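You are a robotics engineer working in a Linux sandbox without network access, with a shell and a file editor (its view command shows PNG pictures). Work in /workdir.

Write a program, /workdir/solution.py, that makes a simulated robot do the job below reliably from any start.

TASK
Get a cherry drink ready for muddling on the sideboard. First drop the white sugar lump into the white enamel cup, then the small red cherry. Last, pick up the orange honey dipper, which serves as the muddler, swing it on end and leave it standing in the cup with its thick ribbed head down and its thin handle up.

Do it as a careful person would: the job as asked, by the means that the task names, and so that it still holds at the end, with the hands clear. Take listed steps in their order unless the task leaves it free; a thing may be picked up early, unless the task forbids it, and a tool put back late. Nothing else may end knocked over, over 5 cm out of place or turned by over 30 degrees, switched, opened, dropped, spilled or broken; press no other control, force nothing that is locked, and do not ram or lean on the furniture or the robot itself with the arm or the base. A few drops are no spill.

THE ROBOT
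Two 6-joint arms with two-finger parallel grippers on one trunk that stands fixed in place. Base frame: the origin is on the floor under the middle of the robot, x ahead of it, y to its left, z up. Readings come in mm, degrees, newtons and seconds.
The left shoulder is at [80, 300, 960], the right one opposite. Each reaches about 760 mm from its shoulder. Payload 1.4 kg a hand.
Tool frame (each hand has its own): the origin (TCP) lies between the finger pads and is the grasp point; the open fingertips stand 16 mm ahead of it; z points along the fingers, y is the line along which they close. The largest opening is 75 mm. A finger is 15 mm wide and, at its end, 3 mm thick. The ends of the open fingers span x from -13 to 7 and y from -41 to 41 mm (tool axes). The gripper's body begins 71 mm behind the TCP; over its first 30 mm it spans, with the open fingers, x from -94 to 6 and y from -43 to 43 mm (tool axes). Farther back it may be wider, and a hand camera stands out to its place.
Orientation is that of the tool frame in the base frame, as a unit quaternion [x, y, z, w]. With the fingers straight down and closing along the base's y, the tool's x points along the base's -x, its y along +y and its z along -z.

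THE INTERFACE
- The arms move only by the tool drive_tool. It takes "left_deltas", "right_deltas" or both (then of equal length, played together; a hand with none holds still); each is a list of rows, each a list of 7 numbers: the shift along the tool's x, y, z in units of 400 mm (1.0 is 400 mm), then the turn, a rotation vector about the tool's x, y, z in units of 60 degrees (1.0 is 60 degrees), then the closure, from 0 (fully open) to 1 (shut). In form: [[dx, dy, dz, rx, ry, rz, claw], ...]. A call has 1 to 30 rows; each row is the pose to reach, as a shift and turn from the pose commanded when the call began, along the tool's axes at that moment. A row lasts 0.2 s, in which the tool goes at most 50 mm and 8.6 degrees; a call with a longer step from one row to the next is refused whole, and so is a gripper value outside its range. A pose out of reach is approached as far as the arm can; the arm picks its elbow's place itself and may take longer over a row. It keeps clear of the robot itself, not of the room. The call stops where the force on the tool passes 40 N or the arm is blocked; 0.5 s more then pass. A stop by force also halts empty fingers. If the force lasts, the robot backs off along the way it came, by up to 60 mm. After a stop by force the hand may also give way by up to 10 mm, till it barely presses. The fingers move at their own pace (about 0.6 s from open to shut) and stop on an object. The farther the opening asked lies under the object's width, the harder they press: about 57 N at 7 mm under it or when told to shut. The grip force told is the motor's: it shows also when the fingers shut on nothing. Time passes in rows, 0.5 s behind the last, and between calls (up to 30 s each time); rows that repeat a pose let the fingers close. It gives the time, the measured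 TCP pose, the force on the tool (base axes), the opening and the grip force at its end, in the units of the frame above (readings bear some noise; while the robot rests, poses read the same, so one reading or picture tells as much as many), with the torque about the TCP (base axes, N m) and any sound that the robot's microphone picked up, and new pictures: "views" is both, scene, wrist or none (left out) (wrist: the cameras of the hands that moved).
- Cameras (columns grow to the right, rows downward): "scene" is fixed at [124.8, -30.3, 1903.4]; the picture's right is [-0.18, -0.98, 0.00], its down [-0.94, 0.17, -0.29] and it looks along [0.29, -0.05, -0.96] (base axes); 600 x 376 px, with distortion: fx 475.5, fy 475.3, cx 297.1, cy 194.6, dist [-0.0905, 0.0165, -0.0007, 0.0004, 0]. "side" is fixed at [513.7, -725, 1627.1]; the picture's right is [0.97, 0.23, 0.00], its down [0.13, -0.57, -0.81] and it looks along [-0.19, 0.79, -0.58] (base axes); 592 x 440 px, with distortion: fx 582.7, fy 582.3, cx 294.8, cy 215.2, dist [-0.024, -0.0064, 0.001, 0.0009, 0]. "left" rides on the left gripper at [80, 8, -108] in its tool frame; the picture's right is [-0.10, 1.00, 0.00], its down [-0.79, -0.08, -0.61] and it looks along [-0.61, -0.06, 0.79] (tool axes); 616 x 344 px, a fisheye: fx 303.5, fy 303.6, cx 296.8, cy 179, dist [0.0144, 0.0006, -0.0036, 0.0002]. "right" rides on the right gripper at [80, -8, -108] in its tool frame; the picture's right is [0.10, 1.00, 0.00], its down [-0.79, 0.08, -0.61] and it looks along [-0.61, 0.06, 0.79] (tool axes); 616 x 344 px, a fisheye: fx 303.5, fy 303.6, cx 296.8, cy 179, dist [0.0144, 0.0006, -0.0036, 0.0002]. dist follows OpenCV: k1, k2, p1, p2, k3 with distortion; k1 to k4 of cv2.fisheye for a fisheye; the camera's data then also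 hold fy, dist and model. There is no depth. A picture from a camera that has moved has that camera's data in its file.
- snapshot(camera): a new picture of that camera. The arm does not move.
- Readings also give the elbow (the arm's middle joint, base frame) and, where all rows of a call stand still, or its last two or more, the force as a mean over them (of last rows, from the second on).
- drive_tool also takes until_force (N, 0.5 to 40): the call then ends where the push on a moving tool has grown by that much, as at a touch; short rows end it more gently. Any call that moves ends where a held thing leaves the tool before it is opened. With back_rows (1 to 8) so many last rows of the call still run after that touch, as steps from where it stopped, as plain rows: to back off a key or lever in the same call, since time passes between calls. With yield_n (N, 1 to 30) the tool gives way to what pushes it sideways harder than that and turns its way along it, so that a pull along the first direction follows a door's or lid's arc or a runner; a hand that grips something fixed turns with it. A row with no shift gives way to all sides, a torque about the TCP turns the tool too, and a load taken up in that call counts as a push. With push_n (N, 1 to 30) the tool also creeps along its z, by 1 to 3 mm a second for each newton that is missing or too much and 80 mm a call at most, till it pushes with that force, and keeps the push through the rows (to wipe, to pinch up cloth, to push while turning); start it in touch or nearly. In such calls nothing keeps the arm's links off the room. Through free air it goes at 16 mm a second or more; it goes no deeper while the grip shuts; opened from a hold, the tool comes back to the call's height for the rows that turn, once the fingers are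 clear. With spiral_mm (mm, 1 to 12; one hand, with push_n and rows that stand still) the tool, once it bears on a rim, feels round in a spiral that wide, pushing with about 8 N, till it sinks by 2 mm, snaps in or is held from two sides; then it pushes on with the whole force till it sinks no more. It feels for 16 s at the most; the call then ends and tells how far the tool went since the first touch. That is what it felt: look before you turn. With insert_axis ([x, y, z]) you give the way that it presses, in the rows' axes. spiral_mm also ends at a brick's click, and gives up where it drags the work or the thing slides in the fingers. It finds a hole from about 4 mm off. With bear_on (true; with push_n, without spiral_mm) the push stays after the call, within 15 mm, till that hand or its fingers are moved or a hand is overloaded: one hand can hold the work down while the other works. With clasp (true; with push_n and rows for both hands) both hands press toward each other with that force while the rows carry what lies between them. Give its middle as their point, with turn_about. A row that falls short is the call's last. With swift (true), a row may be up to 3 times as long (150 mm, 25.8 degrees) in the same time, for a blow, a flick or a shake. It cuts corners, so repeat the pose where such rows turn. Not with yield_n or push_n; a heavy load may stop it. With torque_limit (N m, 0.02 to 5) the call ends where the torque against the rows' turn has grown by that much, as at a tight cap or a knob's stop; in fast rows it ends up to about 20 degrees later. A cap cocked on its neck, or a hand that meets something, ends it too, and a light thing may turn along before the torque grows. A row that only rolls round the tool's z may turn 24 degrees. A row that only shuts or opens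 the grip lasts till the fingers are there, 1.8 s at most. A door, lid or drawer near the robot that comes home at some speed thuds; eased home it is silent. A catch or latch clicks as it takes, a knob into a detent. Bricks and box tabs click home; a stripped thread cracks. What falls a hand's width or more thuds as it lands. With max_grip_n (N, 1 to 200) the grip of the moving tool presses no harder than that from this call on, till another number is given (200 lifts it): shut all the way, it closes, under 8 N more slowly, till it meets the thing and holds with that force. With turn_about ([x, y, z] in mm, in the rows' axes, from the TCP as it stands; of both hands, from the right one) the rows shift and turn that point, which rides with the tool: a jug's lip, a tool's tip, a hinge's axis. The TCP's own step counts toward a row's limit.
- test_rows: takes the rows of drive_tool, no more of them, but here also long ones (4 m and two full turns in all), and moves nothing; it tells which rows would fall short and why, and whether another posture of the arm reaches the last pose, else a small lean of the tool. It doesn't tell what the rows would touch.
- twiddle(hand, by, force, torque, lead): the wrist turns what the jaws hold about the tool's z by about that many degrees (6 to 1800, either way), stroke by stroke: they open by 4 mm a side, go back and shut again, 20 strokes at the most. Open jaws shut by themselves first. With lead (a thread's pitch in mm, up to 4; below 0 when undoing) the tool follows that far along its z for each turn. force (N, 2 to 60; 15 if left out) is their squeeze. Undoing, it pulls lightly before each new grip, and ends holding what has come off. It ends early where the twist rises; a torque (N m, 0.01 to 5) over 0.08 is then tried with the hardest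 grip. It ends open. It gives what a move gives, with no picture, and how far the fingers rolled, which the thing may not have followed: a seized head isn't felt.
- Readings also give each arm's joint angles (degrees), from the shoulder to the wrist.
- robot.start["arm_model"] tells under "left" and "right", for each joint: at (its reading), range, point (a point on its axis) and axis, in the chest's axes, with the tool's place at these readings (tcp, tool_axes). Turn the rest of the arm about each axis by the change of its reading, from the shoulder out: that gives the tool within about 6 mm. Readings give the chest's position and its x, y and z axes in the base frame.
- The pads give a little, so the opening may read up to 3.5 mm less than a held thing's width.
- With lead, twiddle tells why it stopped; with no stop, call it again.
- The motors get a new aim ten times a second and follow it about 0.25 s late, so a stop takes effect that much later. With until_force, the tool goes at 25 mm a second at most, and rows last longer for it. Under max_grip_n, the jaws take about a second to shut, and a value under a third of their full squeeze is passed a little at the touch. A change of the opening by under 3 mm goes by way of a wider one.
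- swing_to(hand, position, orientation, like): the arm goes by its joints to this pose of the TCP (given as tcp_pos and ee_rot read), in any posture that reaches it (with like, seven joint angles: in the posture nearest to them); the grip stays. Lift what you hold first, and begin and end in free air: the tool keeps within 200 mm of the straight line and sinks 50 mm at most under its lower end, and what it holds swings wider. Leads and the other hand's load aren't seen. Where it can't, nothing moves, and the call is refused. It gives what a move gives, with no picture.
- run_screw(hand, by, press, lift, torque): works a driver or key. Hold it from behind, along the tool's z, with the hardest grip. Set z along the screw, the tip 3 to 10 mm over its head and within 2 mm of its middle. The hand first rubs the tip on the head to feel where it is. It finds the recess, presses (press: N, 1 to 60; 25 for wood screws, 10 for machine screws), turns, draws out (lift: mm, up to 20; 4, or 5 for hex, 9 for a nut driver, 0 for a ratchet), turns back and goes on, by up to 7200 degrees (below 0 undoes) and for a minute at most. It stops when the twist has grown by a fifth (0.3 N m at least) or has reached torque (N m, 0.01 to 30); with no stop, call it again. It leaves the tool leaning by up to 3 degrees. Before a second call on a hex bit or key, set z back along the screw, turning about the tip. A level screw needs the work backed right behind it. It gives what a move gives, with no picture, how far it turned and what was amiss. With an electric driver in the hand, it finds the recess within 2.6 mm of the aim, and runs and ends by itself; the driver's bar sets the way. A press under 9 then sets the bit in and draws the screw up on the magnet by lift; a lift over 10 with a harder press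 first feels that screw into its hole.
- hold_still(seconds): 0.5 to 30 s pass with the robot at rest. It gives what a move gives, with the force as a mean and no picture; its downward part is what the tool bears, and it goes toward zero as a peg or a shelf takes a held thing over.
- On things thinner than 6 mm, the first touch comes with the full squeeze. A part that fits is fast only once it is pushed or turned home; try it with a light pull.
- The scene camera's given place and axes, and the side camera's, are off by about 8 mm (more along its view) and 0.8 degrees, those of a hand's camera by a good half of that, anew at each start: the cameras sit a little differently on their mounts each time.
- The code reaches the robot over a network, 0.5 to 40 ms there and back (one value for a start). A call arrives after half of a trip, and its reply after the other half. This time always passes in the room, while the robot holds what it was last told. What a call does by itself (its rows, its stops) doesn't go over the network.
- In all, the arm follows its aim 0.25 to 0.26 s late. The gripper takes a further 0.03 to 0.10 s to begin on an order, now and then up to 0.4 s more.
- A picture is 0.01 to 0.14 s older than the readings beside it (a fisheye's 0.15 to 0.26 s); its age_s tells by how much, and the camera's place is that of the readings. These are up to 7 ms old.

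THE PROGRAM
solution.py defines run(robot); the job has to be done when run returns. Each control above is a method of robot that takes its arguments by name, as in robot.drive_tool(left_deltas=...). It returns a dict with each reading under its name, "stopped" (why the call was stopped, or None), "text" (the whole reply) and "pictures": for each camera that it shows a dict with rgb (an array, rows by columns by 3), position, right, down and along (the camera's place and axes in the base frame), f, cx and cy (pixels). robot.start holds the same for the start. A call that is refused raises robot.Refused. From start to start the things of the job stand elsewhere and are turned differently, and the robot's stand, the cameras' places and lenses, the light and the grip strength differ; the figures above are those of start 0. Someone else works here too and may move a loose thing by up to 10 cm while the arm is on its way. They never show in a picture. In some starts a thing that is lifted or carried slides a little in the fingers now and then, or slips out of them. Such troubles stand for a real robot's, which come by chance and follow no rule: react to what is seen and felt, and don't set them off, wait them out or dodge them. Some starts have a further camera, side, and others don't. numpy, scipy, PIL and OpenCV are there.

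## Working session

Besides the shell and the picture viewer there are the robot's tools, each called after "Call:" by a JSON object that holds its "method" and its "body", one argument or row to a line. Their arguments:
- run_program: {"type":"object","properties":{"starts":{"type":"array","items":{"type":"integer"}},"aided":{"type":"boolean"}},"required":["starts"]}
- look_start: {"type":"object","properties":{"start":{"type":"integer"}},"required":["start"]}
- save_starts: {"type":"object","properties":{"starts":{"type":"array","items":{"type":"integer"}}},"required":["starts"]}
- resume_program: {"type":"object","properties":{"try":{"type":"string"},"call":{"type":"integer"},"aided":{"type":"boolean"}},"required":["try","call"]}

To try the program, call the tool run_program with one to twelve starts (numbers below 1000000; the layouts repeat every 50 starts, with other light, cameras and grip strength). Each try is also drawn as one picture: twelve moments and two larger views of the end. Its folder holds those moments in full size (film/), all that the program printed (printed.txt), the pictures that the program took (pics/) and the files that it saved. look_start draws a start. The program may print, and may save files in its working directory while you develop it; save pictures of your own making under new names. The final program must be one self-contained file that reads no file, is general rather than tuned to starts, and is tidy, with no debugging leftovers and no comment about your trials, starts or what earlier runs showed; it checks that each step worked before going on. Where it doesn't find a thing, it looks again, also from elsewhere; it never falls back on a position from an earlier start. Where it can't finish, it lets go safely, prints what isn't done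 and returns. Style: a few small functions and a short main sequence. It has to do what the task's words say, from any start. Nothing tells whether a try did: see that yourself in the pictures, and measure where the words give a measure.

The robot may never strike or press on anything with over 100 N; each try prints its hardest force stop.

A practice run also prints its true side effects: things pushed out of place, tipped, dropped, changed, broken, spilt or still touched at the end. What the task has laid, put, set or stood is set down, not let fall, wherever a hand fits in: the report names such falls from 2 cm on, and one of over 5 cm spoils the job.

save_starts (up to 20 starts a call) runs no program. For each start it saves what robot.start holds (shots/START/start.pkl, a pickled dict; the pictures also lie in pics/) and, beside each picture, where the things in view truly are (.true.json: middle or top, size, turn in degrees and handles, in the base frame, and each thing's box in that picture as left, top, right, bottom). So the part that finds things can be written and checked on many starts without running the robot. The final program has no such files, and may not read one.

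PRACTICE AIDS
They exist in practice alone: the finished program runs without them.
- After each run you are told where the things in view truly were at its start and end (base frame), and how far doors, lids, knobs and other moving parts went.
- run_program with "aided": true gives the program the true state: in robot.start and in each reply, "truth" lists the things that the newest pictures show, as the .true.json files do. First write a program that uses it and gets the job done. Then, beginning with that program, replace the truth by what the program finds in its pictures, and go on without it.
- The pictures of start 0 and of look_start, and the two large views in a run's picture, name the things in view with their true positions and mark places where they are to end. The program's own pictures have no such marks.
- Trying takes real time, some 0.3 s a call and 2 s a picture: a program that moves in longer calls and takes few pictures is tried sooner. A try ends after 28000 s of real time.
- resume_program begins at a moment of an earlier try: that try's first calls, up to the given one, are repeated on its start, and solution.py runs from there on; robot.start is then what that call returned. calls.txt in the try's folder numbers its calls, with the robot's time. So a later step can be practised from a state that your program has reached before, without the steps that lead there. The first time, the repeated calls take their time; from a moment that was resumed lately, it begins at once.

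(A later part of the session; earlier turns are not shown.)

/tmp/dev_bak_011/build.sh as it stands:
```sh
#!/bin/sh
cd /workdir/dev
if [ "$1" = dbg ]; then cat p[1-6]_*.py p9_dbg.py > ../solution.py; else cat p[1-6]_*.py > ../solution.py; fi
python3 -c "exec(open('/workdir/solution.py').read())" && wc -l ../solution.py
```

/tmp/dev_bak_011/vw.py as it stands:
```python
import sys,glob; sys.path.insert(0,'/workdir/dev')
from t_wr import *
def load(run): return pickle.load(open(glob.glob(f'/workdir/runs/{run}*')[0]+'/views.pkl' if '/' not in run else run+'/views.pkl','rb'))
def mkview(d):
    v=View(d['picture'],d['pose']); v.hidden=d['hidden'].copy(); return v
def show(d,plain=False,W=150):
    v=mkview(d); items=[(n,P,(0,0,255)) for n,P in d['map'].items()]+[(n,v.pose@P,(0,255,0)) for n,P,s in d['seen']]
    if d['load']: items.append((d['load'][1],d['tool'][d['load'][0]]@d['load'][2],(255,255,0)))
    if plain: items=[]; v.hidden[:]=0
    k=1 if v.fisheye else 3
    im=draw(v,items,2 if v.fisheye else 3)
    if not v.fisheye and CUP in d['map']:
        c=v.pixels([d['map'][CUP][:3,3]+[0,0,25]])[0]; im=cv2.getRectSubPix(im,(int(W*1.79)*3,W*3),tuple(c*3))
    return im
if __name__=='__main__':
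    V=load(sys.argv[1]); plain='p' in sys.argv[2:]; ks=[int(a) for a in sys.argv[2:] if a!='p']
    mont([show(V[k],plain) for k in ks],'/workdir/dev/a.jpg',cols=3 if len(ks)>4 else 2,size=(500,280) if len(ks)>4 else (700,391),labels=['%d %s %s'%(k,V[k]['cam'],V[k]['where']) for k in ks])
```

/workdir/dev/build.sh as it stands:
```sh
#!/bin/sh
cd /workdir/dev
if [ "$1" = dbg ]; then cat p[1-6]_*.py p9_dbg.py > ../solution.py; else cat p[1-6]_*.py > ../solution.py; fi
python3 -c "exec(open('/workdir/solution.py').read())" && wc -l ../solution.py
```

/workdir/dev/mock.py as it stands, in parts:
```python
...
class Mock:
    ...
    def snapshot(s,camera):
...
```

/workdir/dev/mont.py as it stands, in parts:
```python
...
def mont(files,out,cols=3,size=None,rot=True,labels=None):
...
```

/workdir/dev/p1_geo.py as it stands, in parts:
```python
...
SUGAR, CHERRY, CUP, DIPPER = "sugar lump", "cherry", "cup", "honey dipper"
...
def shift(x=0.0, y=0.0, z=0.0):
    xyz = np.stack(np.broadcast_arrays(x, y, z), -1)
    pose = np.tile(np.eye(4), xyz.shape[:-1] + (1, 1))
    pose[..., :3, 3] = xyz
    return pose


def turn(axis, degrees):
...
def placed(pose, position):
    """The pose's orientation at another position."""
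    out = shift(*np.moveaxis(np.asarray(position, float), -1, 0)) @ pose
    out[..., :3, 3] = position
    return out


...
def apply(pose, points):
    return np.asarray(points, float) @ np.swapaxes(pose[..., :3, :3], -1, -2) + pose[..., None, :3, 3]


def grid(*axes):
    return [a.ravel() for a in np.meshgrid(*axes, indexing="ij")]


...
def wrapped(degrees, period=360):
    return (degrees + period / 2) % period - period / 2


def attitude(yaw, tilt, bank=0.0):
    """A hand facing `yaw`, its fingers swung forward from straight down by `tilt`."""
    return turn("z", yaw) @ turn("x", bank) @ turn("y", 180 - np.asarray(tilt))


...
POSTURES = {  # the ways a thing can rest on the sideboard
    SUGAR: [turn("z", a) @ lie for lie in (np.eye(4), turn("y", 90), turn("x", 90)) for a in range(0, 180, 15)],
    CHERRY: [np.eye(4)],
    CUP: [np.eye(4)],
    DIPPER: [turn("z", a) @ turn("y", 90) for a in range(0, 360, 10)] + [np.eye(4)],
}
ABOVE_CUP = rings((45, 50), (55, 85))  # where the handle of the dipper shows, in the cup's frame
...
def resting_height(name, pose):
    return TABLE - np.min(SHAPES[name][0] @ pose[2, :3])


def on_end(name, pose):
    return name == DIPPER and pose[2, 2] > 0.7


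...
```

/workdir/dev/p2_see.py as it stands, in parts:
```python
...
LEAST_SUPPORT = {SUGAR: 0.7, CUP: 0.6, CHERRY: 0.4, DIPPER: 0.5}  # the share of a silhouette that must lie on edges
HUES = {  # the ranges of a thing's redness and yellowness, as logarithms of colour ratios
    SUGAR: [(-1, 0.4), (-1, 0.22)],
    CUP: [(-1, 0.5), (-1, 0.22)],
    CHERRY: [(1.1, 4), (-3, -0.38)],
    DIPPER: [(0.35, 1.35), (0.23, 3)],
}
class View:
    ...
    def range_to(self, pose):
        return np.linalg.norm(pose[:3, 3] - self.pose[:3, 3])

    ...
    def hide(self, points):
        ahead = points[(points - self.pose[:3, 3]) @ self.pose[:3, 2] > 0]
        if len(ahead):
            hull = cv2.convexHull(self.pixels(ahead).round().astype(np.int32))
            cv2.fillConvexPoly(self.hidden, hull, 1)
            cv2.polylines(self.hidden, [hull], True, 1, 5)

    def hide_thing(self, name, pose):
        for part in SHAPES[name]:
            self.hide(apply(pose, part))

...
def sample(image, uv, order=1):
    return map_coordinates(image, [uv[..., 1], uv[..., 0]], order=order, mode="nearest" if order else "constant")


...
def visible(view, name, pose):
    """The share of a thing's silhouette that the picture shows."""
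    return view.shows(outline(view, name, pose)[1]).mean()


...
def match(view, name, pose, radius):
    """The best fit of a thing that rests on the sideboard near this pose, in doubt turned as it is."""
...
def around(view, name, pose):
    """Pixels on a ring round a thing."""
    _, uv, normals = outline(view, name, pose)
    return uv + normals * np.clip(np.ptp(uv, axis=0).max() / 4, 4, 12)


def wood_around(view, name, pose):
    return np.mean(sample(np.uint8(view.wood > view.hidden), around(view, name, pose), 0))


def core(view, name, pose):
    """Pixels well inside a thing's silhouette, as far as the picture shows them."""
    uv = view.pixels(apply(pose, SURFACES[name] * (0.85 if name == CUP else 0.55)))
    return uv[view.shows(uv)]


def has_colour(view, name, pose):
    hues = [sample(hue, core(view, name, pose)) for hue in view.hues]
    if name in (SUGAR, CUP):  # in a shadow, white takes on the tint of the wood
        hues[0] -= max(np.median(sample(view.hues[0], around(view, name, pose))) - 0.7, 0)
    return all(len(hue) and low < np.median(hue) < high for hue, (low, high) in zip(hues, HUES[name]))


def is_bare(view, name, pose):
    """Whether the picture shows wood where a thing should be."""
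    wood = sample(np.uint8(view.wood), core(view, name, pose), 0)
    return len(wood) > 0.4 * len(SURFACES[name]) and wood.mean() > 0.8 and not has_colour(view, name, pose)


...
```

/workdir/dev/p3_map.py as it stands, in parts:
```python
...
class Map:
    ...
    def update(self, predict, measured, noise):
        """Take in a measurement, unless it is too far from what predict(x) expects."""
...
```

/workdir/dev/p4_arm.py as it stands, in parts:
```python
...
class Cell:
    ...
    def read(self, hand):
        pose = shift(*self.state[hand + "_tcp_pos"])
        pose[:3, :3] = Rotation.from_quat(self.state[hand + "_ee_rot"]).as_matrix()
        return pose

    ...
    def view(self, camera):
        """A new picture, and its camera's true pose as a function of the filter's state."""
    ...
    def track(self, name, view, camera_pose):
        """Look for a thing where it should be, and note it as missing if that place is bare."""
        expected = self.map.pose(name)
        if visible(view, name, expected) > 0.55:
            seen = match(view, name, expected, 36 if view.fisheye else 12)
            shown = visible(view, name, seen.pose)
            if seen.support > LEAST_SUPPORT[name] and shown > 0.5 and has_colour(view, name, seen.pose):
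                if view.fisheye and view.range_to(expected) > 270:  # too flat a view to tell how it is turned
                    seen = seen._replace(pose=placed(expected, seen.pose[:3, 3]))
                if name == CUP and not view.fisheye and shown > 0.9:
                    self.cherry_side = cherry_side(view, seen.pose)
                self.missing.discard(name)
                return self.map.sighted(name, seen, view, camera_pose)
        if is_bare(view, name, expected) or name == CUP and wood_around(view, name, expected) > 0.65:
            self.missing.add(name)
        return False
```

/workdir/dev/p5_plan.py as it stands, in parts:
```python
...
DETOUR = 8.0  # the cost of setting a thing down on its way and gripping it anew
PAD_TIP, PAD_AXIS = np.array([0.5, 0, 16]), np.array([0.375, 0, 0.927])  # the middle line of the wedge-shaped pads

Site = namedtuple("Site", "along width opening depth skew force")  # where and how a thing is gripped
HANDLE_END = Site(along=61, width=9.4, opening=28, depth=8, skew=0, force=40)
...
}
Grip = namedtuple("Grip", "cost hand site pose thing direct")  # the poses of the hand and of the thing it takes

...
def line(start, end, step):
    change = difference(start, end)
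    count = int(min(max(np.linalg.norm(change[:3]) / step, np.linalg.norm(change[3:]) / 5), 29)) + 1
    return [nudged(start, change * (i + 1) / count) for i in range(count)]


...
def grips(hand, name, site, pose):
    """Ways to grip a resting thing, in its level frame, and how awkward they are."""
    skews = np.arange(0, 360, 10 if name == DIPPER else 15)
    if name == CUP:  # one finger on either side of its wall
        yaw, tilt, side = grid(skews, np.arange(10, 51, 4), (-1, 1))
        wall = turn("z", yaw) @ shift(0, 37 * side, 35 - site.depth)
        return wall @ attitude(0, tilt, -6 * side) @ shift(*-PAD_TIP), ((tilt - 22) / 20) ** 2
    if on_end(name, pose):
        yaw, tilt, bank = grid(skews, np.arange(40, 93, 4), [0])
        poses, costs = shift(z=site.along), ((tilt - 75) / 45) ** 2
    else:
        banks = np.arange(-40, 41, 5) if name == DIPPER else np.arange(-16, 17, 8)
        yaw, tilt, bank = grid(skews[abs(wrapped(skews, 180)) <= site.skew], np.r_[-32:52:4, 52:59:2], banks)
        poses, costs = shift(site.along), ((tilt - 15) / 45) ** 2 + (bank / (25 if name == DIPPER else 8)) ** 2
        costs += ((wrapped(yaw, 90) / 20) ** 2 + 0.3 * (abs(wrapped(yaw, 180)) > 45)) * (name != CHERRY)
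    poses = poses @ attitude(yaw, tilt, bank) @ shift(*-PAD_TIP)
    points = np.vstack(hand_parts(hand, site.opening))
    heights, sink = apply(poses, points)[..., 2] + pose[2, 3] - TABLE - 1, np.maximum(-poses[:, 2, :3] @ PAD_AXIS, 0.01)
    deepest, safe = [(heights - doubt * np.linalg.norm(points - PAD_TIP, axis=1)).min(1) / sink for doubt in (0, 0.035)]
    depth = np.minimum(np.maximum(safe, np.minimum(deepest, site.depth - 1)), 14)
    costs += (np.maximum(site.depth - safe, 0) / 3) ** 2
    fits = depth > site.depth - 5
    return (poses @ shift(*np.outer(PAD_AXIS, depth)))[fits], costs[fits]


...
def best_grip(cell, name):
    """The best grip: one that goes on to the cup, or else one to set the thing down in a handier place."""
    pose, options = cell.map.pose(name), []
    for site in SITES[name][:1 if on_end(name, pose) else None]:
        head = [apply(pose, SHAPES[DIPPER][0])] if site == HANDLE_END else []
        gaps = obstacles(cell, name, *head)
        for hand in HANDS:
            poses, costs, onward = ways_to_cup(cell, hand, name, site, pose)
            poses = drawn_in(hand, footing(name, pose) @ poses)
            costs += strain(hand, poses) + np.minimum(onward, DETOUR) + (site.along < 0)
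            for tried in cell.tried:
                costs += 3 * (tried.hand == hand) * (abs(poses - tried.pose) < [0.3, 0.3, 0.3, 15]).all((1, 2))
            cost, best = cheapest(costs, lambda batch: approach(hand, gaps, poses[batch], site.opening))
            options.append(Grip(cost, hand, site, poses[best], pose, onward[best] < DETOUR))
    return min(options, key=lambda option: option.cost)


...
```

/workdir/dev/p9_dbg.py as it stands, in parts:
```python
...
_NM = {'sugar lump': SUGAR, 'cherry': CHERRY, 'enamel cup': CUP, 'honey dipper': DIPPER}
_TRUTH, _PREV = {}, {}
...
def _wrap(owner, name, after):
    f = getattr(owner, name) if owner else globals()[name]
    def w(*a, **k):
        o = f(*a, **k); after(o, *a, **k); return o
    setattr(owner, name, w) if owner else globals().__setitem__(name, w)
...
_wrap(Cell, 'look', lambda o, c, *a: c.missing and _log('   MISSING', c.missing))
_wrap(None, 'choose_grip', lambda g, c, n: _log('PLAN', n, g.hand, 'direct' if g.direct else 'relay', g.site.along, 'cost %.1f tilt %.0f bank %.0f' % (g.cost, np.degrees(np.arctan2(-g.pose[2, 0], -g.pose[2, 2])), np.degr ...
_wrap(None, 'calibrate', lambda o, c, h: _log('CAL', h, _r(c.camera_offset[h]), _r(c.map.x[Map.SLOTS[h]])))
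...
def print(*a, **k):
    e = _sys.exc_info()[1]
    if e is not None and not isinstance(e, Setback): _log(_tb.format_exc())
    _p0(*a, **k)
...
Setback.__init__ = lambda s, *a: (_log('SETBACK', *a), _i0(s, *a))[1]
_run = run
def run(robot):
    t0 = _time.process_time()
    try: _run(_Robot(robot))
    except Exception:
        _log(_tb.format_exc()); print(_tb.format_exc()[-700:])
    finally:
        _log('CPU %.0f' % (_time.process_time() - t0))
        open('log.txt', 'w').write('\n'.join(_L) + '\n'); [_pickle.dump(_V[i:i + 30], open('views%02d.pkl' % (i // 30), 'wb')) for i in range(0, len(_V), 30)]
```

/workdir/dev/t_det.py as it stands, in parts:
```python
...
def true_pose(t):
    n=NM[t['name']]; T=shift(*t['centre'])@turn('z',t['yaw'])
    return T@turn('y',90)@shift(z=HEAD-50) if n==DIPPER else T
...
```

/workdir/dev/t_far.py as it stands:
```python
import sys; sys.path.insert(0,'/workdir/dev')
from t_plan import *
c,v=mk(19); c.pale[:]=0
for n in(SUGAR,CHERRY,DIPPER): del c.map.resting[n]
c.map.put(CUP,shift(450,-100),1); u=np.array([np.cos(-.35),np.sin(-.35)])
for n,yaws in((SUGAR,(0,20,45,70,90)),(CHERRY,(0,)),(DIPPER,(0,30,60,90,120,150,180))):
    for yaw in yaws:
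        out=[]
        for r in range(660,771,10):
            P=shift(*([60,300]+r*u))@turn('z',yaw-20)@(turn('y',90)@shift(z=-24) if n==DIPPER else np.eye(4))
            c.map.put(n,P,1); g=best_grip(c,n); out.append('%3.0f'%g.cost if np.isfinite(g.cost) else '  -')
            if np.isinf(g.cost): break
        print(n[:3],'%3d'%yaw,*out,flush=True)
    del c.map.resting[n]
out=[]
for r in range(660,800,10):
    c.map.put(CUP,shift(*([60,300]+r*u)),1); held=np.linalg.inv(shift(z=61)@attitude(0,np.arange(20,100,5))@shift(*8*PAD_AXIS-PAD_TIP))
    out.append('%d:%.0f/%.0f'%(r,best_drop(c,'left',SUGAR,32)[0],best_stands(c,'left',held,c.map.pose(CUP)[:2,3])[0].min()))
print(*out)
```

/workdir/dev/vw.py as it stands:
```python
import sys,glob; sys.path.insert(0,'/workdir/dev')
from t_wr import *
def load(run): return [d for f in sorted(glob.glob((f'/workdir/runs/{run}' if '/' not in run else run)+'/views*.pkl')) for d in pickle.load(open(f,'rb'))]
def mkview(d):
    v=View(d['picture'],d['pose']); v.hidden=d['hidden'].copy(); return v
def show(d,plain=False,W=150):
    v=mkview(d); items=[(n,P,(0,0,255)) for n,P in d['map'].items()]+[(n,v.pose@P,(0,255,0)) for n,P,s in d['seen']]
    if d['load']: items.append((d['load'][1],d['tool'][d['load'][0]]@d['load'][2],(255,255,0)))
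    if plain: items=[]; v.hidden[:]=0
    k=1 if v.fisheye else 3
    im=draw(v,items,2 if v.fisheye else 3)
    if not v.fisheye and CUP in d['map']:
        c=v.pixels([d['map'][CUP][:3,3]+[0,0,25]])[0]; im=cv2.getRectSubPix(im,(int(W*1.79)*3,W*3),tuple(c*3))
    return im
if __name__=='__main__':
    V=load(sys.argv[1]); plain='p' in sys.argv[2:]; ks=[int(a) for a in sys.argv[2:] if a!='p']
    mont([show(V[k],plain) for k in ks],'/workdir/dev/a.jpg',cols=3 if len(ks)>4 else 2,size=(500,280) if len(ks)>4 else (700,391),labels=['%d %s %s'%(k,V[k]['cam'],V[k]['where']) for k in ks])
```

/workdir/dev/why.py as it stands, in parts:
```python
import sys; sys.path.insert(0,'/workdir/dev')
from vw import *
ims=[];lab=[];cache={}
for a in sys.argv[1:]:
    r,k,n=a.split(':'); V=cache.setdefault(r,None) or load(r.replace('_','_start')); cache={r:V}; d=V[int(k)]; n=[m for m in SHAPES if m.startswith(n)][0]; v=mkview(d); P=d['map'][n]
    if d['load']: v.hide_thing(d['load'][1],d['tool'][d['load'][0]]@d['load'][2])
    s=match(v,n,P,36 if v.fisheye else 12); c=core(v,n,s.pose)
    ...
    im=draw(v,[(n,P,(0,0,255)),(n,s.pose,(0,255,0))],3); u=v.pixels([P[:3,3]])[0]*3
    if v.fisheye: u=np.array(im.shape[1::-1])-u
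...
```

```bash
cd /workdir; cat > dev/fin.py <<'E'
import re,glob,sys,numpy as np
for f in sorted(f for a in sys.argv[1:] for f in glob.glob('/workdir/runs/'+a+'*/log.txt')):
    T={}; s=open(f).read()
    for l in s.split('\n'):
        if ' T:' in l:
            for n,v in re.findall(r'(sug|cup|che|hon)\(([-\d ]+)\)',l.split('|')[0]): T[n]=np.array(v.split(),float)
    if 'cup' in T: print(f.split('/')[3],*['%s%s'%(n,(T[n]-np.r_[T['cup'][:2],0,0,0]).astype(int).tolist()) for n in('hon','sug','che')],'setbacks',s.count('SETBACK'),'SHORT',s.count('SHORT'),'STOP',s.count('STOP'))
E
python3 dev/fin.py 016 017 018; grep -E 'view|SETBACK|PLAN' runs/018_start26/log.txt | tail -8 | cut -c1-200; for s in 25 28; do grep -E 'view|SETBACK' runs/018_start$s/log.txt | grep -B1 SETBACK | cut -c1-200; done; python3 dev/t_trk.py 018
```

```text
016_start15 hon[-14, 1, 951, 114, 897] sug[15, -6, 900, 0, 894] che[-9, 18, 902, 133, 884] setbacks 1 SHORT 1 STOP 0
016_start17 hon[-1, -11, 956, 90, 906] sug[-2, -4, 900, 0, 894] che[11, 15, 904, 171, 891] setbacks 1 SHORT 1 STOP 0
016_start19 hon[-165, -49, 906, 0, 890] sug[39, 59, 896, 0, 890] che[-144, 131, 900, 14, 886] setbacks 1 SHORT 0 STOP 0
016_start20 hon[-10, 0, 956, 90, 906] sug[-11, -6, 900, 0, 894] che[17, 1, 904, 14, 890] setbacks 2 SHORT 1 STOP 0
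016_start21 hon[9, -4, 956, 90, 906] sug[11, -8, 900, 0, 894] che[-12, 16, 904, 20, 889] setbacks 0 SHORT 4 STOP 0
016_start22 hon[6, -10, 956, 90, 906] sug[10, -9, 900, 0, 894] che[-1, 13, 905, 103, 890] setbacks 5 SHORT 0 STOP 0
016_start23 hon[-7, -12, 956, 97, 904] sug[8, -10, 900, 0, 894] che[7, 17, 902, 133, 884] setbacks 2 SHORT 0 STOP 0
016_start9 hon[3, -10, 956, 90, 906] sug[1, 0, 900, 0, 894] che[-11, 16, 905, 78, 889] setbacks 0 SHORT 2 STOP 0
017_start15 hon[-9, 10, 952, 110, 898] sug[14, -6, 900, 0, 894] che[-17, 1, 904, 14, 890] setbacks 0 SHORT 1 STOP 0
017_start20 hon[10, 1, 956, 90, 906] sug[9, -3, 900, 0, 894] che[-18, 1, 904, 28, 888] setbacks 2 SHORT 2 STOP 0
017_start22 hon[-9, -3, 956, 90, 906] sug[-2, -10, 900, 0, 894] che[18, 2, 904, 15, 890] setbacks 5 SHORT 1 STOP 0
017_start23 hon[0, -10, 956, 90, 906] sug[8, -11, 900, 0, 894] che[-1, 15, 902, 134, 884] setbacks 2 SHORT 0 STOP 0
018_start24 hon[17, -3, 958, 91, 906] sug[11, -10, 900, 0, 894] che[-9, 6, 902, 134, 884] setbacks 0 SHORT 0 STOP 0
018_start25 hon[11, 2, 956, 89, 905] sug[11, -7, 900, 0, 894] che[-15, -13, 904, 109, 888] setbacks 2 SHORT 1 STOP 0
018_start26 hon[252, -270, 906, 0, 890] sug[9, -14, 900, 0, 894] che[16, 11, 906, 59, 889] setbacks 1 SHORT 1 STOP 0
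018_start27 hon[10, -1, 956, 90, 906] sug[9, -3, 900, 0, 894] che[-16, 11, 905, 96, 891] setbacks 0 SHORT 0 STOP 0
018_start28 hon[11, 12, 959, 80, 905] sug[14, -9, 900, 0, 894] che[-13, 4, 905, 20, 889] setbacks 1 SHORT 1 STOP 0
018_start29 hon[-9, -3, 956, 90, 906] sug[-6, -1, 900, 0, 894] che[19, -1, 902, 134, 884] setbacks 0 SHORT 1 STOP 0
018_start30 hon[2, 18, 964, 80, 910] sug[-16, -14, 907, 90, 894] che[12, -7, 904, 124, 887] setbacks 0 SHORT 3 STOP 0
018_start31 hon[14, -2, 961, 88, 909] sug[8, 12, 903, 90, 894] che[-10, -12, 902, 134, 884] setbacks 0 SHORT 0 STOP 0
#145 view39 scene look<take_hold<pick_up T:
#147 view40 right look<take_hold<pick_up T: side(0.9 0.4) | Scup e1.0 s1.00 | Rhon e7.9 s0.91
#150 view41 right look<take_hold<pick_up T:hon(736 -198 906 0 890)
SETBACK the honey dipper is not where it was
#155 view42 scene look<search T:
#157 view43 left look<search T:
#159 view44 right look<search T: side(0.9 0.4) | Scup e0.6 s1.00 | Shon e70.2 s0.97 NEW(743 -209) | Lcup e1.0 s1.00 | Lhon e2.2 s0.84 | Rcup e5.9 s0.96 | Rhon e8.3 s0.54
#163 view45 right look<look_at<make_way T: | Rhon e3.5 s0.73
#49 view12 left look<take_hold<pick_up T:sug(590 200 896 0 890) | Lcup e0.7 s0.90
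SETBACK the sugar lump is not where it was
--
#168 view47 right look<take_hold<pick_up T:
SETBACK the honey dipper is not where it was
#56 view15 left look<take_hold<pick_up T:sug(555 191 896 0 890) | Lche e0.6 s0.72 | Lsug e65.0 s0.87 NEW(557 184)
SETBACK the sugar lump is not where it was
cheS {'ok': 24, 'un': 1, 'far': 1}
cheW {'ok': 85, 'MISS': 3, 'un': 6, 'far': 2}
cupS {'ok': 82, 'far': 1}
cupW {'ok': 243, 'un': 6, 'far': 3, 'MISS': 1}
honS {'ok': 64, 'far': 1}
honW {'ok': 198, 'un': 5, 'far': 1}
sugS {'ok': 2}
sugW {'ok': 47, 'un': 2}
018_start24 17 che missing; 018_start24 19 che missing; 018_start24 22 che missing; 018_start24 41 hon unconfirmed r175; 018_start25 20 cup unconfirmed r207; 018_start25 30 cup far 13 s0.73; 018_start25 31 cup unconfirmed r144; 018_start25 32 che unconfirmed r150; 018_start25 33 che unconfirmed r144; 018_start25 47 hon unconfirmed r145; 018_start25 59 hon far 11 s0.98; 018_start25 86 cup far 11 s1.00; 018_start25 87 cup far 11 s0.96; 018_start26 13 sug unconfirmed r161; 018_start26 14 sug unconfirmed r149; 018_start26 18 hon far 12 s0.79; 018_start27 10 che far 13 s0.90; 018_start27 11 che far 15 s0.87; 018_start27 42 cup unconfirmed r252; 018_start27 43 cup unconfirmed r245; 018_start28 27 che far 10 s0.86; 018_start29 25 che unconfirmed r167; 018_start29 26 che unconfirmed r145; 018_start29 27 che unconfirmed r136; 018_start30 27 che unconfirmed r158; 018_start30 51 cup far 12 s0.65; 018_start31 11 cup missing; 018_start31 40 cup unconfirmed r182; 018_start31 40 hon unconfirmed r208
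```

```bash
cd /workdir; python3 dev/why.py 018_24:17:che 018_24:41:hon 018_25:30:cup 018_25:47:hon 018_25:32:che 018_26:13:sug 018_27:42:cup 018_29:25:che 018_31:11:cup 018_31:40:hon; grep -E "view(4[4-7]) |PLAN" runs/018_start25/log.txt | cut -c1-170
```

```text
018_24:17:che look<check_cup<sight_cup sup 1.00 vis 1.00 hue [1.06, -0.49] False bare True
018_24:41:hon look<take_hold<pick_up sup 0.49 vis 1.00 hue [0.8, 0.55] True bare False
018_25:30:cup look<take_hold<pick_up sup 0.73 vis 0.64 hue [0.36, 0.13] True bare False
018_25:47:hon look<take_hold<pick_up sup 0.67 vis 0.65 hue [1.38, 0.36] False bare False
018_25:32:che look<take_hold<pick_up sup 0.65 vis 1.00 hue [0.91, -0.44] False bare False
018_26:13:sug look<take_hold<pick_up sup 0.70 vis 1.00 hue [0.26, 0.03] True bare False
018_27:42:cup look<take_hold<pick_up sup 0.51 vis 0.56 hue [0.36, 0.16] True bare False
018_29:25:che look<take_hold<pick_up sup 0.81 vis 1.00 hue [1.06, -0.54] False bare False
018_31:11:cup look<take_hold<pick_up sup 1.09 vis 0.50 hue [0.1, 0.03] True bare False
018_31:40:hon look<take_hold<pick_up sup 0.69 vis 0.73 hue [1.23, 0.22] False bare False
PLAN sugar lump left direct 0 cost 1.5 tilt 20 bank 0 (-6 32 66 62 3 8)
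PLAN sugar lump left direct 0 cost 1.5 tilt 20 bank 0 (-6 32 66 63 3 8)
PLAN sugar lump left direct 0 cost 1.6 tilt 28 bank 0 (-11 44 48 60 2 4)
PLAN sugar lump left direct 0 cost 1.6 tilt 28 bank 0 (-11 44 48 60 2 4)
PLAN cherry left direct 0 cost 3.0 tilt 52 bank 0 (-16 59 31 42 23 19)
PLAN cherry left direct 0 cost 3.0 tilt 52 bank 0 (-16 59 31 42 23 19)
PLAN honey dipper right relay 61 cost 10.0 tilt 28 bank -25 (17 54 33 58 -13 -62)
#160 view44 right look<bring_in<take_hold T: | Rcup e1.0 s0.92 | Rhon e6.8 s0.85
PLAN honey dipper right relay 61 cost 10.2 tilt 28 bank -25 (17 56 31 59 -12 -61)
#163 view45 scene look<take_hold<pick_up T:
#165 view46 right look<take_hold<pick_up T: side(-0.7 -0.7) | Scup e0.2 s1.00 | Rcup e0.8 s0.84
#168 view47 right look<take_hold<pick_up T:
PLAN honey dipper right relay 0 cost 10.7 tilt 32 bank -10 (10 57 24 69 -17 -46)
PLAN honey dipper right relay 0 cost 10.7 tilt 32 bank -10 (10 57 24 69 -17 -46)
PLAN honey dipper right direct 61 cost 1.2 tilt -8 bank -15 (38 45 47 82 16 -47)
PLAN honey dipper right direct 61 cost 1.2 tilt -8 bank -15 (38 45 47 82 16 -47)
PLAN honey dipper right direct 61 cost 0.6 tilt -16 bank 0 (34 28 76 77 16 -85)
PLAN honey dipper right direct 61 cost 0.6 tilt -16 bank 0 (34 28 76 77 16 -85)
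```

View /workdir/dev/a.jpg

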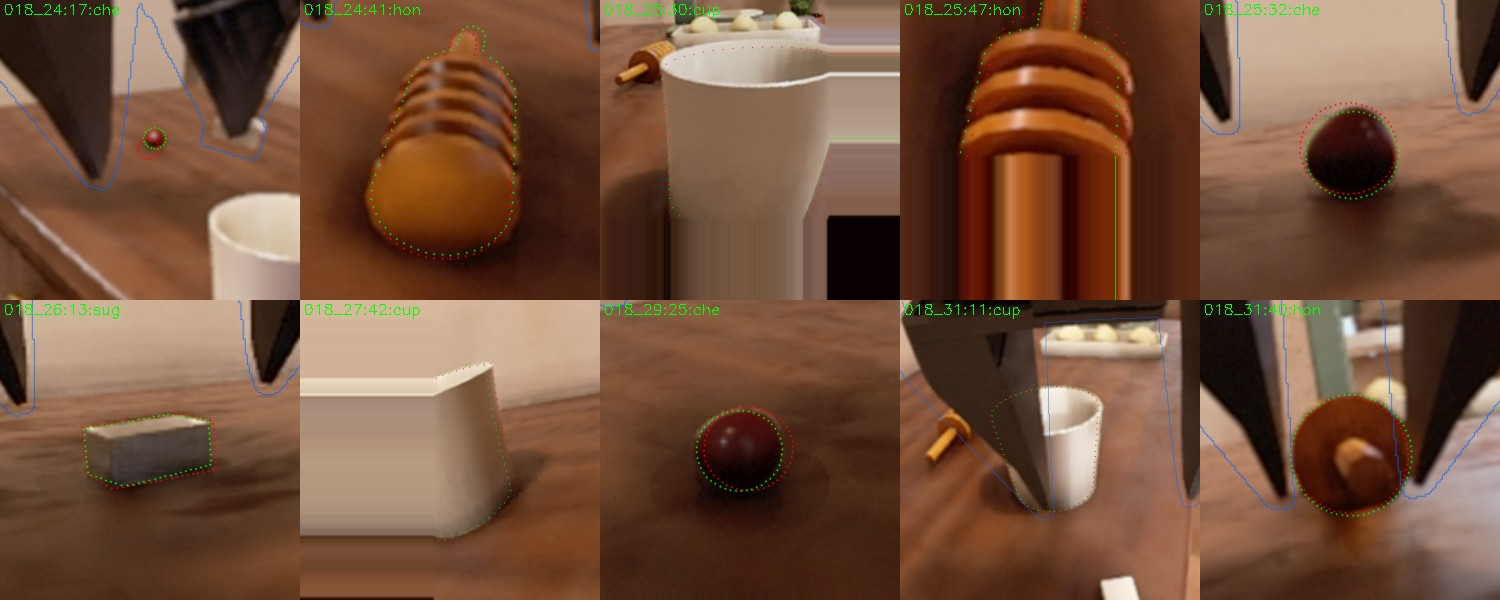

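```bash
cd /workdir; cat > dev/t_hue.py <<'E'
import sys,glob; sys.path.insert(0,'/workdir/dev')
from vw import *
from multiprocessing import Pool
def feat(v,n,s):
    c=core(v,n,s.pose); r=around(v,n,s.pose)
    return [s.support]+[np.median(sample(h,c)) if len(c) else 0 for h in v.hues]+[np.median(sample(h,r)) for h in v.hues]+[v.fisheye]
def job(run):
    rng=np.random.default_rng(0); R=[]
    for k,d in enumerate(load(run)):
        if CUP not in d['map']: continue
        v=mkview(d)
        if d['load']: v.hide_thing(d['load'][1],d['tool'][d['load'][0]]@d['load'][2])
        for n in sorted(d['map'],key=lambda n:v.range_to(d['map'][n])):
            P=d['map'][n]; t=d['truth'].get(n)
            if n in(CHERRY,DIPPER) and t and np.linalg.norm(true_pose(t)[:2,3]-P[:2,3])<28 and visible(v,n,P)>.55:
                s=match(v,n,P,36 if v.fisheye else 12)
                if s.support>LEAST_SUPPORT[n]: R.append((n,1,*feat(v,n,s)))
            v.hide_thing(n,P)
        v.hide(apply(d['map'][CUP],ABOVE_CUP))
        for n,t in d['truth'].items(): v.hide_thing(n,true_pose(t))
        for n in(CHERRY,DIPPER):
            for _ in range(3):
                Q=POSTURES[n][rng.integers(len(POSTURES[n]))]; P=placed(Q,[rng.uniform(400,720),rng.uniform(-250,320),resting_height(n,Q)])
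                if visible(v,n,P)<.55: continue
                s=match(v,n,P,36 if v.fisheye else 12)
                if s.support>LEAST_SUPPORT[n] and visible(v,n,s.pose)>.5: R.append((n,0,*feat(v,n,s)))
    return R
if __name__=='__main__':
    runs=sorted({r for a in sys.argv[1:] for r in glob.glob('/workdir/runs/'+a+'*') if glob.glob(r+'/views*.pkl')})
    R=sum(Pool(2).map(job,runs,1),[]); ims=[]
    for n in(CHERRY,DIPPER):
        A=np.array([r[1:] for r in R if r[0]==n],float)
        for rel in(0,1):
            im=np.full((480,480,3),255,np.uint8); f=lambda x,y:(int(120+160*x),int(280-160*y))
            for g in np.arange(-1,2.6,.5): cv2.line(im,f(g,-2),f(g,2),(200,)*3 if g else (0,0,0)); cv2.line(im,f(-2,g),f(3,g),(200,)*3 if g else (0,0,0))
            for a in A[np.argsort(-A[:,0])]: cv2.circle(im,f(a[2]-rel*a[4],a[3]-rel*a[5]),2,((0,150,0) if a[6] else (255,150,0)) if a[0] else (0,0,255),-1)
            ims.append(im)
    mont(ims,'/workdir/dev/a.jpg',cols=4,size=(375,375),labels=['che abs','che rel','hon abs','hon rel'])
E
time python3 dev/t_hue.py 017 018
```

```text
real	1m10.210s
user	2m14.443s
sys	0m0.827s
```

View /workdir/dev/a.jpg

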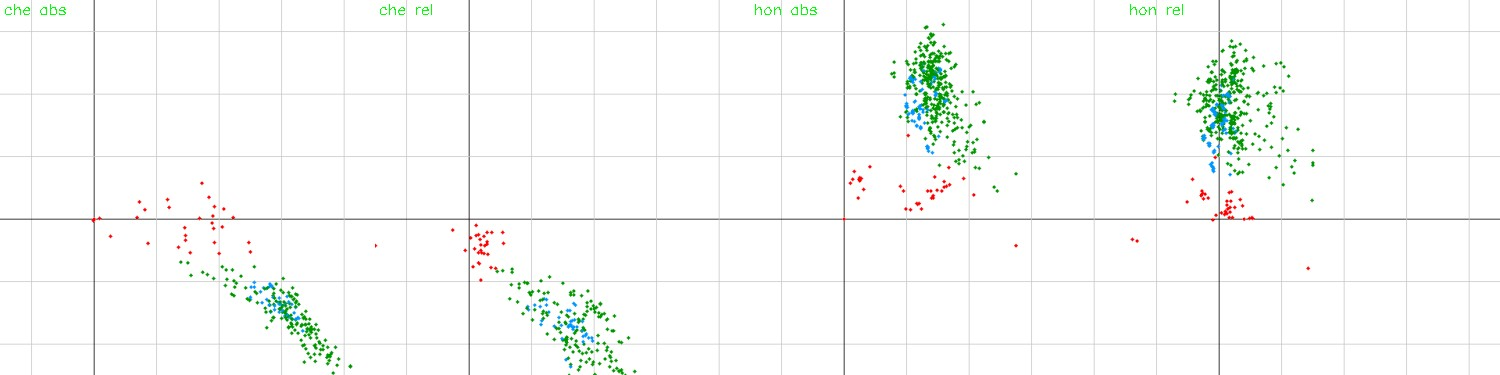

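```bash
cd /workdir; python3 - <<'E'
import sys; sys.path.insert(0,'/workdir/dev'); from ed import *
sub(S,"CHERRY: [(1.1, 4), (-3, -0.38)]","CHERRY: [(0.7, 4), (-3, -0.34)]")
sub(S,"DIPPER: [(0.35, 1.35), (0.23, 3)]","DIPPER: [(0.35, 1.5), (0.23, 3)]")
cut(S,"def has_colour(","def is_bare(",'''def has_colour(view, name, pose):
    hues = [sample(hue, core(view, name, pose)) for hue in view.hues]
    red, yellow = [np.median(sample(hue, around(view, name, pose))) for hue in view.hues]
    if name in (SUGAR, CUP):  # in a shadow, white takes on the tint of the wood
        hues[0] -= max(red - 0.7, 0)
    elif name == DIPPER:  # its orange is only a little yellower than the wood
        hues[1] -= yellow
    return all(len(hue) and low < np.median(hue) < high for hue, (low, high) in zip(hues, HUES[name]))


''')
sub(A,"shown > 0.5 and has_colour","shown > 0.45 and has_colour")
cut(P,"Site = namedtuple","Grip = namedtuple",'''# Where a thing is gripped, and how: `skews` are the angles that the pads may make with its length.
Site = namedtuple("Site", "along width opening depth skews force cost", defaults=[0])
HANDLE_END = Site(along=61, width=9.4, opening=28, depth=8, skews=(0, 0), force=40)
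SITES = {
    SUGAR: [Site(along=0, width=22, opening=52, depth=0, skews=(0, 90), force=14)],
    CHERRY: [Site(along=0, width=22, opening=50, depth=4, skews=(0, 90), force=12)],
    CUP: [Site(along=0, width=3, opening=32, depth=14, skews=(0, 90), force=15)],
    DIPPER: [HANDLE_END,
             Site(along=0, width=31, opening=60, depth=7, skews=(0, 40), force=25),
             Site(along=-14, width=31, opening=60, depth=7, skews=(0, 40), force=25, cost=1),
             Site(along=0, width=52, opening=75, depth=-12, skews=(70, 90), force=25, cost=2)],  # on the head's faces
}
''')
cut(P,"    skews = np.arange(0, 360, 10","    poses = poses @ attitude(yaw, tilt, bank)",'''    yaws = np.arange(0, 360, 10 if name == DIPPER else 15)
    if name == CUP:  # one finger on either side of its wall
        yaw, tilt, side = grid(yaws, np.arange(10, 51, 4), (-1, 1))
        wall = turn("z", yaw) @ shift(0, 37 * side, 35 - site.depth)
        return wall @ attitude(0, tilt, -6 * side) @ shift(*-PAD_TIP), ((tilt - 22) / 20) ** 2
    if on_end(name, pose):
        yaw, tilt, bank = grid(yaws, np.arange(40, 93, 4), [0])
        poses, costs = shift(z=site.along), ((tilt - 75) / 45) ** 2
    else:
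        skews, around_axis = abs(wrapped(yaws, 180)), name == DIPPER and site.skews[0] == 0
        banks = np.arange(-40, 41, 5) if around_axis else np.arange(-16, 17, 8)
        yaw, tilt, bank = grid(yaws[skews == np.clip(skews, *site.skews)], np.r_[-32:52:4, 52:59:2], banks)
        poses, costs = shift(site.along), ((tilt - 15) / 45) ** 2 + (bank / (25 if around_axis else 8)) ** 2 + site.cost
        costs += ((wrapped(yaw, 90) / 20) ** 2 + 0.3 * (abs(wrapped(yaw, 180)) > 45)) * (name != CHERRY)
''')
sub(P,"np.minimum(deepest, site.depth - 1)), 14)","np.minimum(deepest, site.depth - 1)), site.depth + 6)")
sub(P," + np.minimum(onward, DETOUR) + (site.along < 0)"," + np.minimum(onward, DETOUR)")
s=open('dev/p9_dbg.py').read()
s=s.replace("_run = run\n","""def _init(o, c, r):
    if r.start['time_s'] > 0 and CUP in _TRUTH:
        for n in (SUGAR, CHERRY):
            if n not in _TRUTH or np.linalg.norm(np.subtract(_TRUTH[n]['centre'], _TRUTH[CUP]['centre'])[:2]) < 30: c.in_cup[n] = True
_wrap(Cell, '__init__', _init)
_run = run
""").replace("    t0 = _time.process_time()\n","    t0 = _time.process_time()\n    if robot.start['time_s'] > 0: _TRUTH.update({_NM[t['name']]: t for t in robot.snapshot(camera='scene').get('truth') or [] if t['name'] in _NM})\n")
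s=s.replace("g.site.along, 'cost","g.site.along, g.site.width, 'cost")
open('dev/p9_dbg.py','w').write(s)
E
sh dev/build.sh dbg; python3 dev/t_far.py | head -13 | tail -7; python3 dev/t_trk.py 017 018 | cut -c1-1200; sed -n 150,165p runs/018_start26/calls.txt | cut -c1-120
```

```text
1441 ../solution.py
hon   0   9   9   9   9   9  10  10  12  17  24   -
hon  30   9   9   9  10  10  11  13  17  24   -
hon  60  11  11  11  11  12  13  14  17  23   -
hon  90   8  11  11  11  12  13  16  26   -
hon 120   3   3   4   4   5   6   9   -
hon 150   9   9   9   9   9  10  11  12  13  15  21   -
hon 180   8   9   9   9   9   9  10  13  22   -
cheS {'ok': 39, 'un': 1, 'far': 1}
cheW {'ok': 155, 'un': 2, 'far': 5}
cupS {'ok': 125, 'far': 1}
cupW {'ok': 382, 'un': 7, 'far': 3, 'MISS': 1}
honS {'ok': 101, 'far': 3}
honW {'ok': 329, 'far': 5, 'un': 2, 'MISS': 1}
sugS {'ok': 7}
sugW {'ok': 80, 'un': 3}
017_start15 50 hon far 16 s1.00; 017_start15 51 hon far 16 s0.89; 017_start20 19 cup unconfirmed r219; 017_start20 31 sug unconfirmed r155; 017_start20 44 che unconfirmed r159; 017_start20 57 hon unconfirmed r150; 017_start22 42 hon far 20 s0.63; 017_start22 46 hon far 16 s0.62; 017_start23 41 hon far 15 s0.94; 017_start23 42 hon far 21 s0.93; 018_start24 17 che far 12 s1.00; 018_start24 19 che far 12 s1.00; 018_start24 22 che far 12 s1.00; 018_start24 41 hon unconfirmed r175; 018_start25 20 cup unconfirmed r207; 018_start25 30 cup far 13 s0.73; 018_start25 31 cup unconfirmed r144; 018_start25 59 hon far 11 s0.98; 018_start25 86 cup far 11 s1.00; 018_start25 87 cup far 11 s0.96; 018_start26 13 sug unconfirmed r161; 018_start26 14 sug unconfirmed r149; 018_start26 18 hon far 12 s0.79; 018_start27 10 che far 13 s0.90; 018_start27 11 che far 15 s0.87; 018_start27 42 cup unconfirmed r252; 018_start27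 43 cup unconfirmed r245; 018_start28 27 che far 10 s0.86; 018_start29 27 che unconfirmed r136; 018_start30 51 cup far 12 s0.65; 018_start31 11 cup missing; 018_start31 40 cup unconfirmed r182; 018_start31 40 hon missing
150 146.7 s snapshot
151 148.0 s drive_tool
152 148.7 s drive_tool
153 149.5 s swing_to
154 153.6 s drive_tool
155 153.6 s snapshot
156 154.6 s hold_still
157 154.7 s snapshot
158 155.7 s hold_still
159 155.7 s snapshot
160 157.6 s swing_to
161 161.2 s drive_tool
162 162.2 s hold_still
163 162.2 s snapshot
164 166.6 s swing_to
165 170.2 s drive_toolException ignored on flushing sys.stdout:
BrokenPipeError: [Errno 32] Broken pipe
```

```bash
cd /workdir; python3 - <<'E'
import sys; sys.path.insert(0,'/workdir/dev'); from ed import *
sub(A,"""        if is_bare(view, name, expected) or name == CUP and wood_around(view, name, expected) > 0.65:
            self.missing.add(name)
""","""            if name == CUP and wood_around(view, name, expected) > 0.65:
                self.missing.add(name)
        if is_bare(view, name, expected):
            self.missing.add(name)
""")
E
sh dev/build.sh dbg
```

```text
1443 ../solution.py
```

Call:
{"method": "resume_program", "body": {
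  "try": "018_start26",
  "call": 155,
  "aided": true
}}

```text
start 26: the program ran to its end; ended at 376 s after 214 calls; force stops 0; side effects: honey dipper on the floor; picture: runs/019_start26/film.png
truly, at the start (base frame, mm): sugar lump middle [699.0, 122.0, 896.0], turned -164.0 degrees; enamel cup middle [484.0, 72.0, 925.0], turned -18.0 degrees; cherry middle [503.0, 233.0, 900.0], turned -95.0 degrees; honey dipper middle [649.0, -197.0, 906.0], turned 126.0 degrees; boiled potato middle [536.0, -340.0, 913.0], turned 72.0 degrees; boiled potato dish middle [596.0, -340.0, 902.0], turned -90.0 degrees; boiled potato middle [596.0, -340.0, 913.0], turned 99.0 degrees; right sideboard drawer middle [588.0, -320.0, 774.0], slid to 0.0 (shut 0.0, open 256.0); left sideboard drawer middle [588.0, 220.0, 774.0], slid to 0.0 (shut 0.0, open 256.0); boiled potato middle [656.0, -340.0, 913.0], turned 81.0 degrees; ricer saucer middle [613.0, -490.0, 910.0], turned -90.0 degrees; potato ricer middle [629.0, -490.0, 983.0], turned -90.0 degrees
truly, at the end (base frame, mm): sugar lump middle [493.0, 58.0, 900.0], turned 123.0 degrees; enamel cup middle [484.0, 72.0, 925.0], turned -18.0 degrees; cherry middle [500.0, 83.0, 906.0], turned -14.0 degrees; honey dipper middle [448.0, -338.0, 14.0], turned -119.0 degrees; boiled potato middle [536.0, -340.0, 913.0], turned 72.0 degrees; boiled potato middle [596.0, -340.0, 913.0], turned 99.0 degrees; boiled potato dish middle [596.0, -340.0, 902.0], turned -90.0 degrees; left sideboard drawer middle [588.0, 220.0, 774.0], slid to 0.0 (shut 0.0, open 256.0); boiled potato middle [656.0, -340.0, 913.0], turned 81.0 degrees
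truly, parts that move: right sideboard drawer slides from 0 (shut) to 256 (open) mm: 0 at the start, 0 to 0 on the way, 0 at the end; left sideboard drawer slides from 0 (shut) to 256 (open) mm: 0 at the start, 0 to 0 on the way, 0 at the end; potato ricer lever turns from 0 (shut) to 98 (open) degrees: 98 at the start, 98 to 98 on the way, 98 at the end; nutmeg drawer slides from 0 (shut) to 98 (open) mm: 0 at the start, 0 to 0 on the way, 0 at the end; bay leaf drawer slides from 0 (shut) to 98 (open) mm: 0 at the start, 0 to 0 on the way, 0 at the end; cinnamon drawer slides from 0 (shut) to 98 (open) mm: 0 at the start, 0 to 0 on the way, 0 at the end; star anise drawer slides from 0 (shut) to 98 (open) mm: 0 at the start, 0 to 0 on the way, 0 at the end; vanilla drawer slides from 0 (shut) to 98 (open) mm: 0 at the start, 0 to 0 on the way, 0 at the end
Trying again: the sugar lump is not where it was.
Trying again: the sugar lump is not where it was.
Trying again: the sugar lump is not where it was.
Trying again: the honey dipper is not where it was.
Trying again: the honey dipper is not where it was.
Not done: the honey dipper is not in the cup.
```

Call:
{"method": "resume_program", "body": {
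  "try": "016_start19",
  "call": 57,
  "aided": true
}}

```text
start 19: the program ran to its end; ended at 341 s after 279 calls; force stops 0; side effects: none; picture: runs/020_start19/film.png
truly, at the start (base frame, mm): sugar lump middle [650.0, 123.0, 896.0], turned -167.0 degrees; enamel cup middle [672.0, -12.0, 925.0], turned 141.0 degrees; cherry middle [528.0, 119.0, 900.0], turned -69.0 degrees; honey dipper middle [507.0, -61.0, 906.0], turned 180.0 degrees; boiled potato middle [486.0, -340.0, 913.0], turned 72.0 degrees; boiled potato dish middle [546.0, -340.0, 902.0], turned -90.0 degrees; boiled potato middle [546.0, -340.0, 913.0], turned 99.0 degrees; right sideboard drawer middle [538.0, -320.0, 774.0], slid to 0.0 (shut 0.0, open 256.0); left sideboard drawer middle [538.0, 220.0, 774.0], slid to 0.0 (shut 0.0, open 256.0); boiled potato middle [606.0, -340.0, 913.0], turned 81.0 degrees; ricer saucer middle [563.0, -490.0, 910.0], turned -90.0 degrees; potato ricer middle [579.0, -490.0, 983.0], turned -90.0 degrees
truly, at the end (base frame, mm): sugar lump middle [724.0, 35.0, 896.0], turned -166.0 degrees; enamel cup middle [672.0, -12.0, 925.0], turned 141.0 degrees; cherry middle [528.0, 119.0, 900.0], turned -69.0 degrees; honey dipper middle [507.0, -61.0, 906.0], turned 180.0 degrees; boiled potato middle [486.0, -340.0, 913.0], turned 72.0 degrees; boiled potato middle [546.0, -340.0, 913.0], turned 99.0 degrees; boiled potato dish middle [546.0, -340.0, 902.0], turned -90.0 degrees; boiled potato middle [606.0, -340.0, 913.0], turned 81.0 degrees; left sideboard drawer middle [538.0, 220.0, 774.0], slid to 0.0 (shut 0.0, open 256.0); right sideboard drawer middle [538.0, -320.0, 774.0], slid to 0.0 (shut 0.0, open 256.0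); ricer saucer middle [563.0, -490.0, 910.0], turned -90.0 degrees; potato ricer middle [579.0, -490.0, 983.0], turned -90.0 degrees
truly, parts that move: right sideboard drawer slides from 0 (shut) to 256 (open) mm: 0 at the start, 0 to 0 on the way, 0 at the end; left sideboard drawer slides from 0 (shut) to 256 (open) mm: 0 at the start, 0 to 0 on the way, 0 at the end; bay leaf drawer slides from 0 (shut) to 98 (open) mm: 0 at the start, 0 to 0 on the way, 0 at the end; potato ricer lever turns from 0 (shut) to 98 (open) degrees: 98 at the start, 98 to 98 on the way, 98 at the end; vanilla drawer slides from 0 (shut) to 98 (open) mm: 0 at the start, 0 to 0 on the way, 0 at the end; star anise drawer slides from 0 (shut) to 98 (open) mm: 0 at the start, 0 to 0 on the way, 0 at the end; nutmeg drawer slides from 0 (shut) to 98 (open) mm: 0 at the start, 0 to 0 on the way, 0 at the end; cinnamon drawer slides from 0 (shut) to 98 (open) mm: 0 at the start, 0 to 0 on the way, 0 at the end
Trying again: no hand can get at the sugar lump.
Trying again: no hand can get at the cup.
Trying again: the sugar lump is not where it was.
Trying again: the sugar lump is not where it was.
Trying again: the sugar lump is not where it was.
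Trying again: the sugar lump is not where it was.
Trying again: the sugar lump is not where it was.
Trying again: the sugar lump is not where it was.
Trying again: the sugar lump is not where it was.
Trying again: the sugar lump is not where it was.
Trying again: the sugar lump is not where it was.
Trying again: the sugar lump is not where it was.
Trying again: the fingers missed the sugar lump.
Not done: the sugar lump is not in the cup.
```

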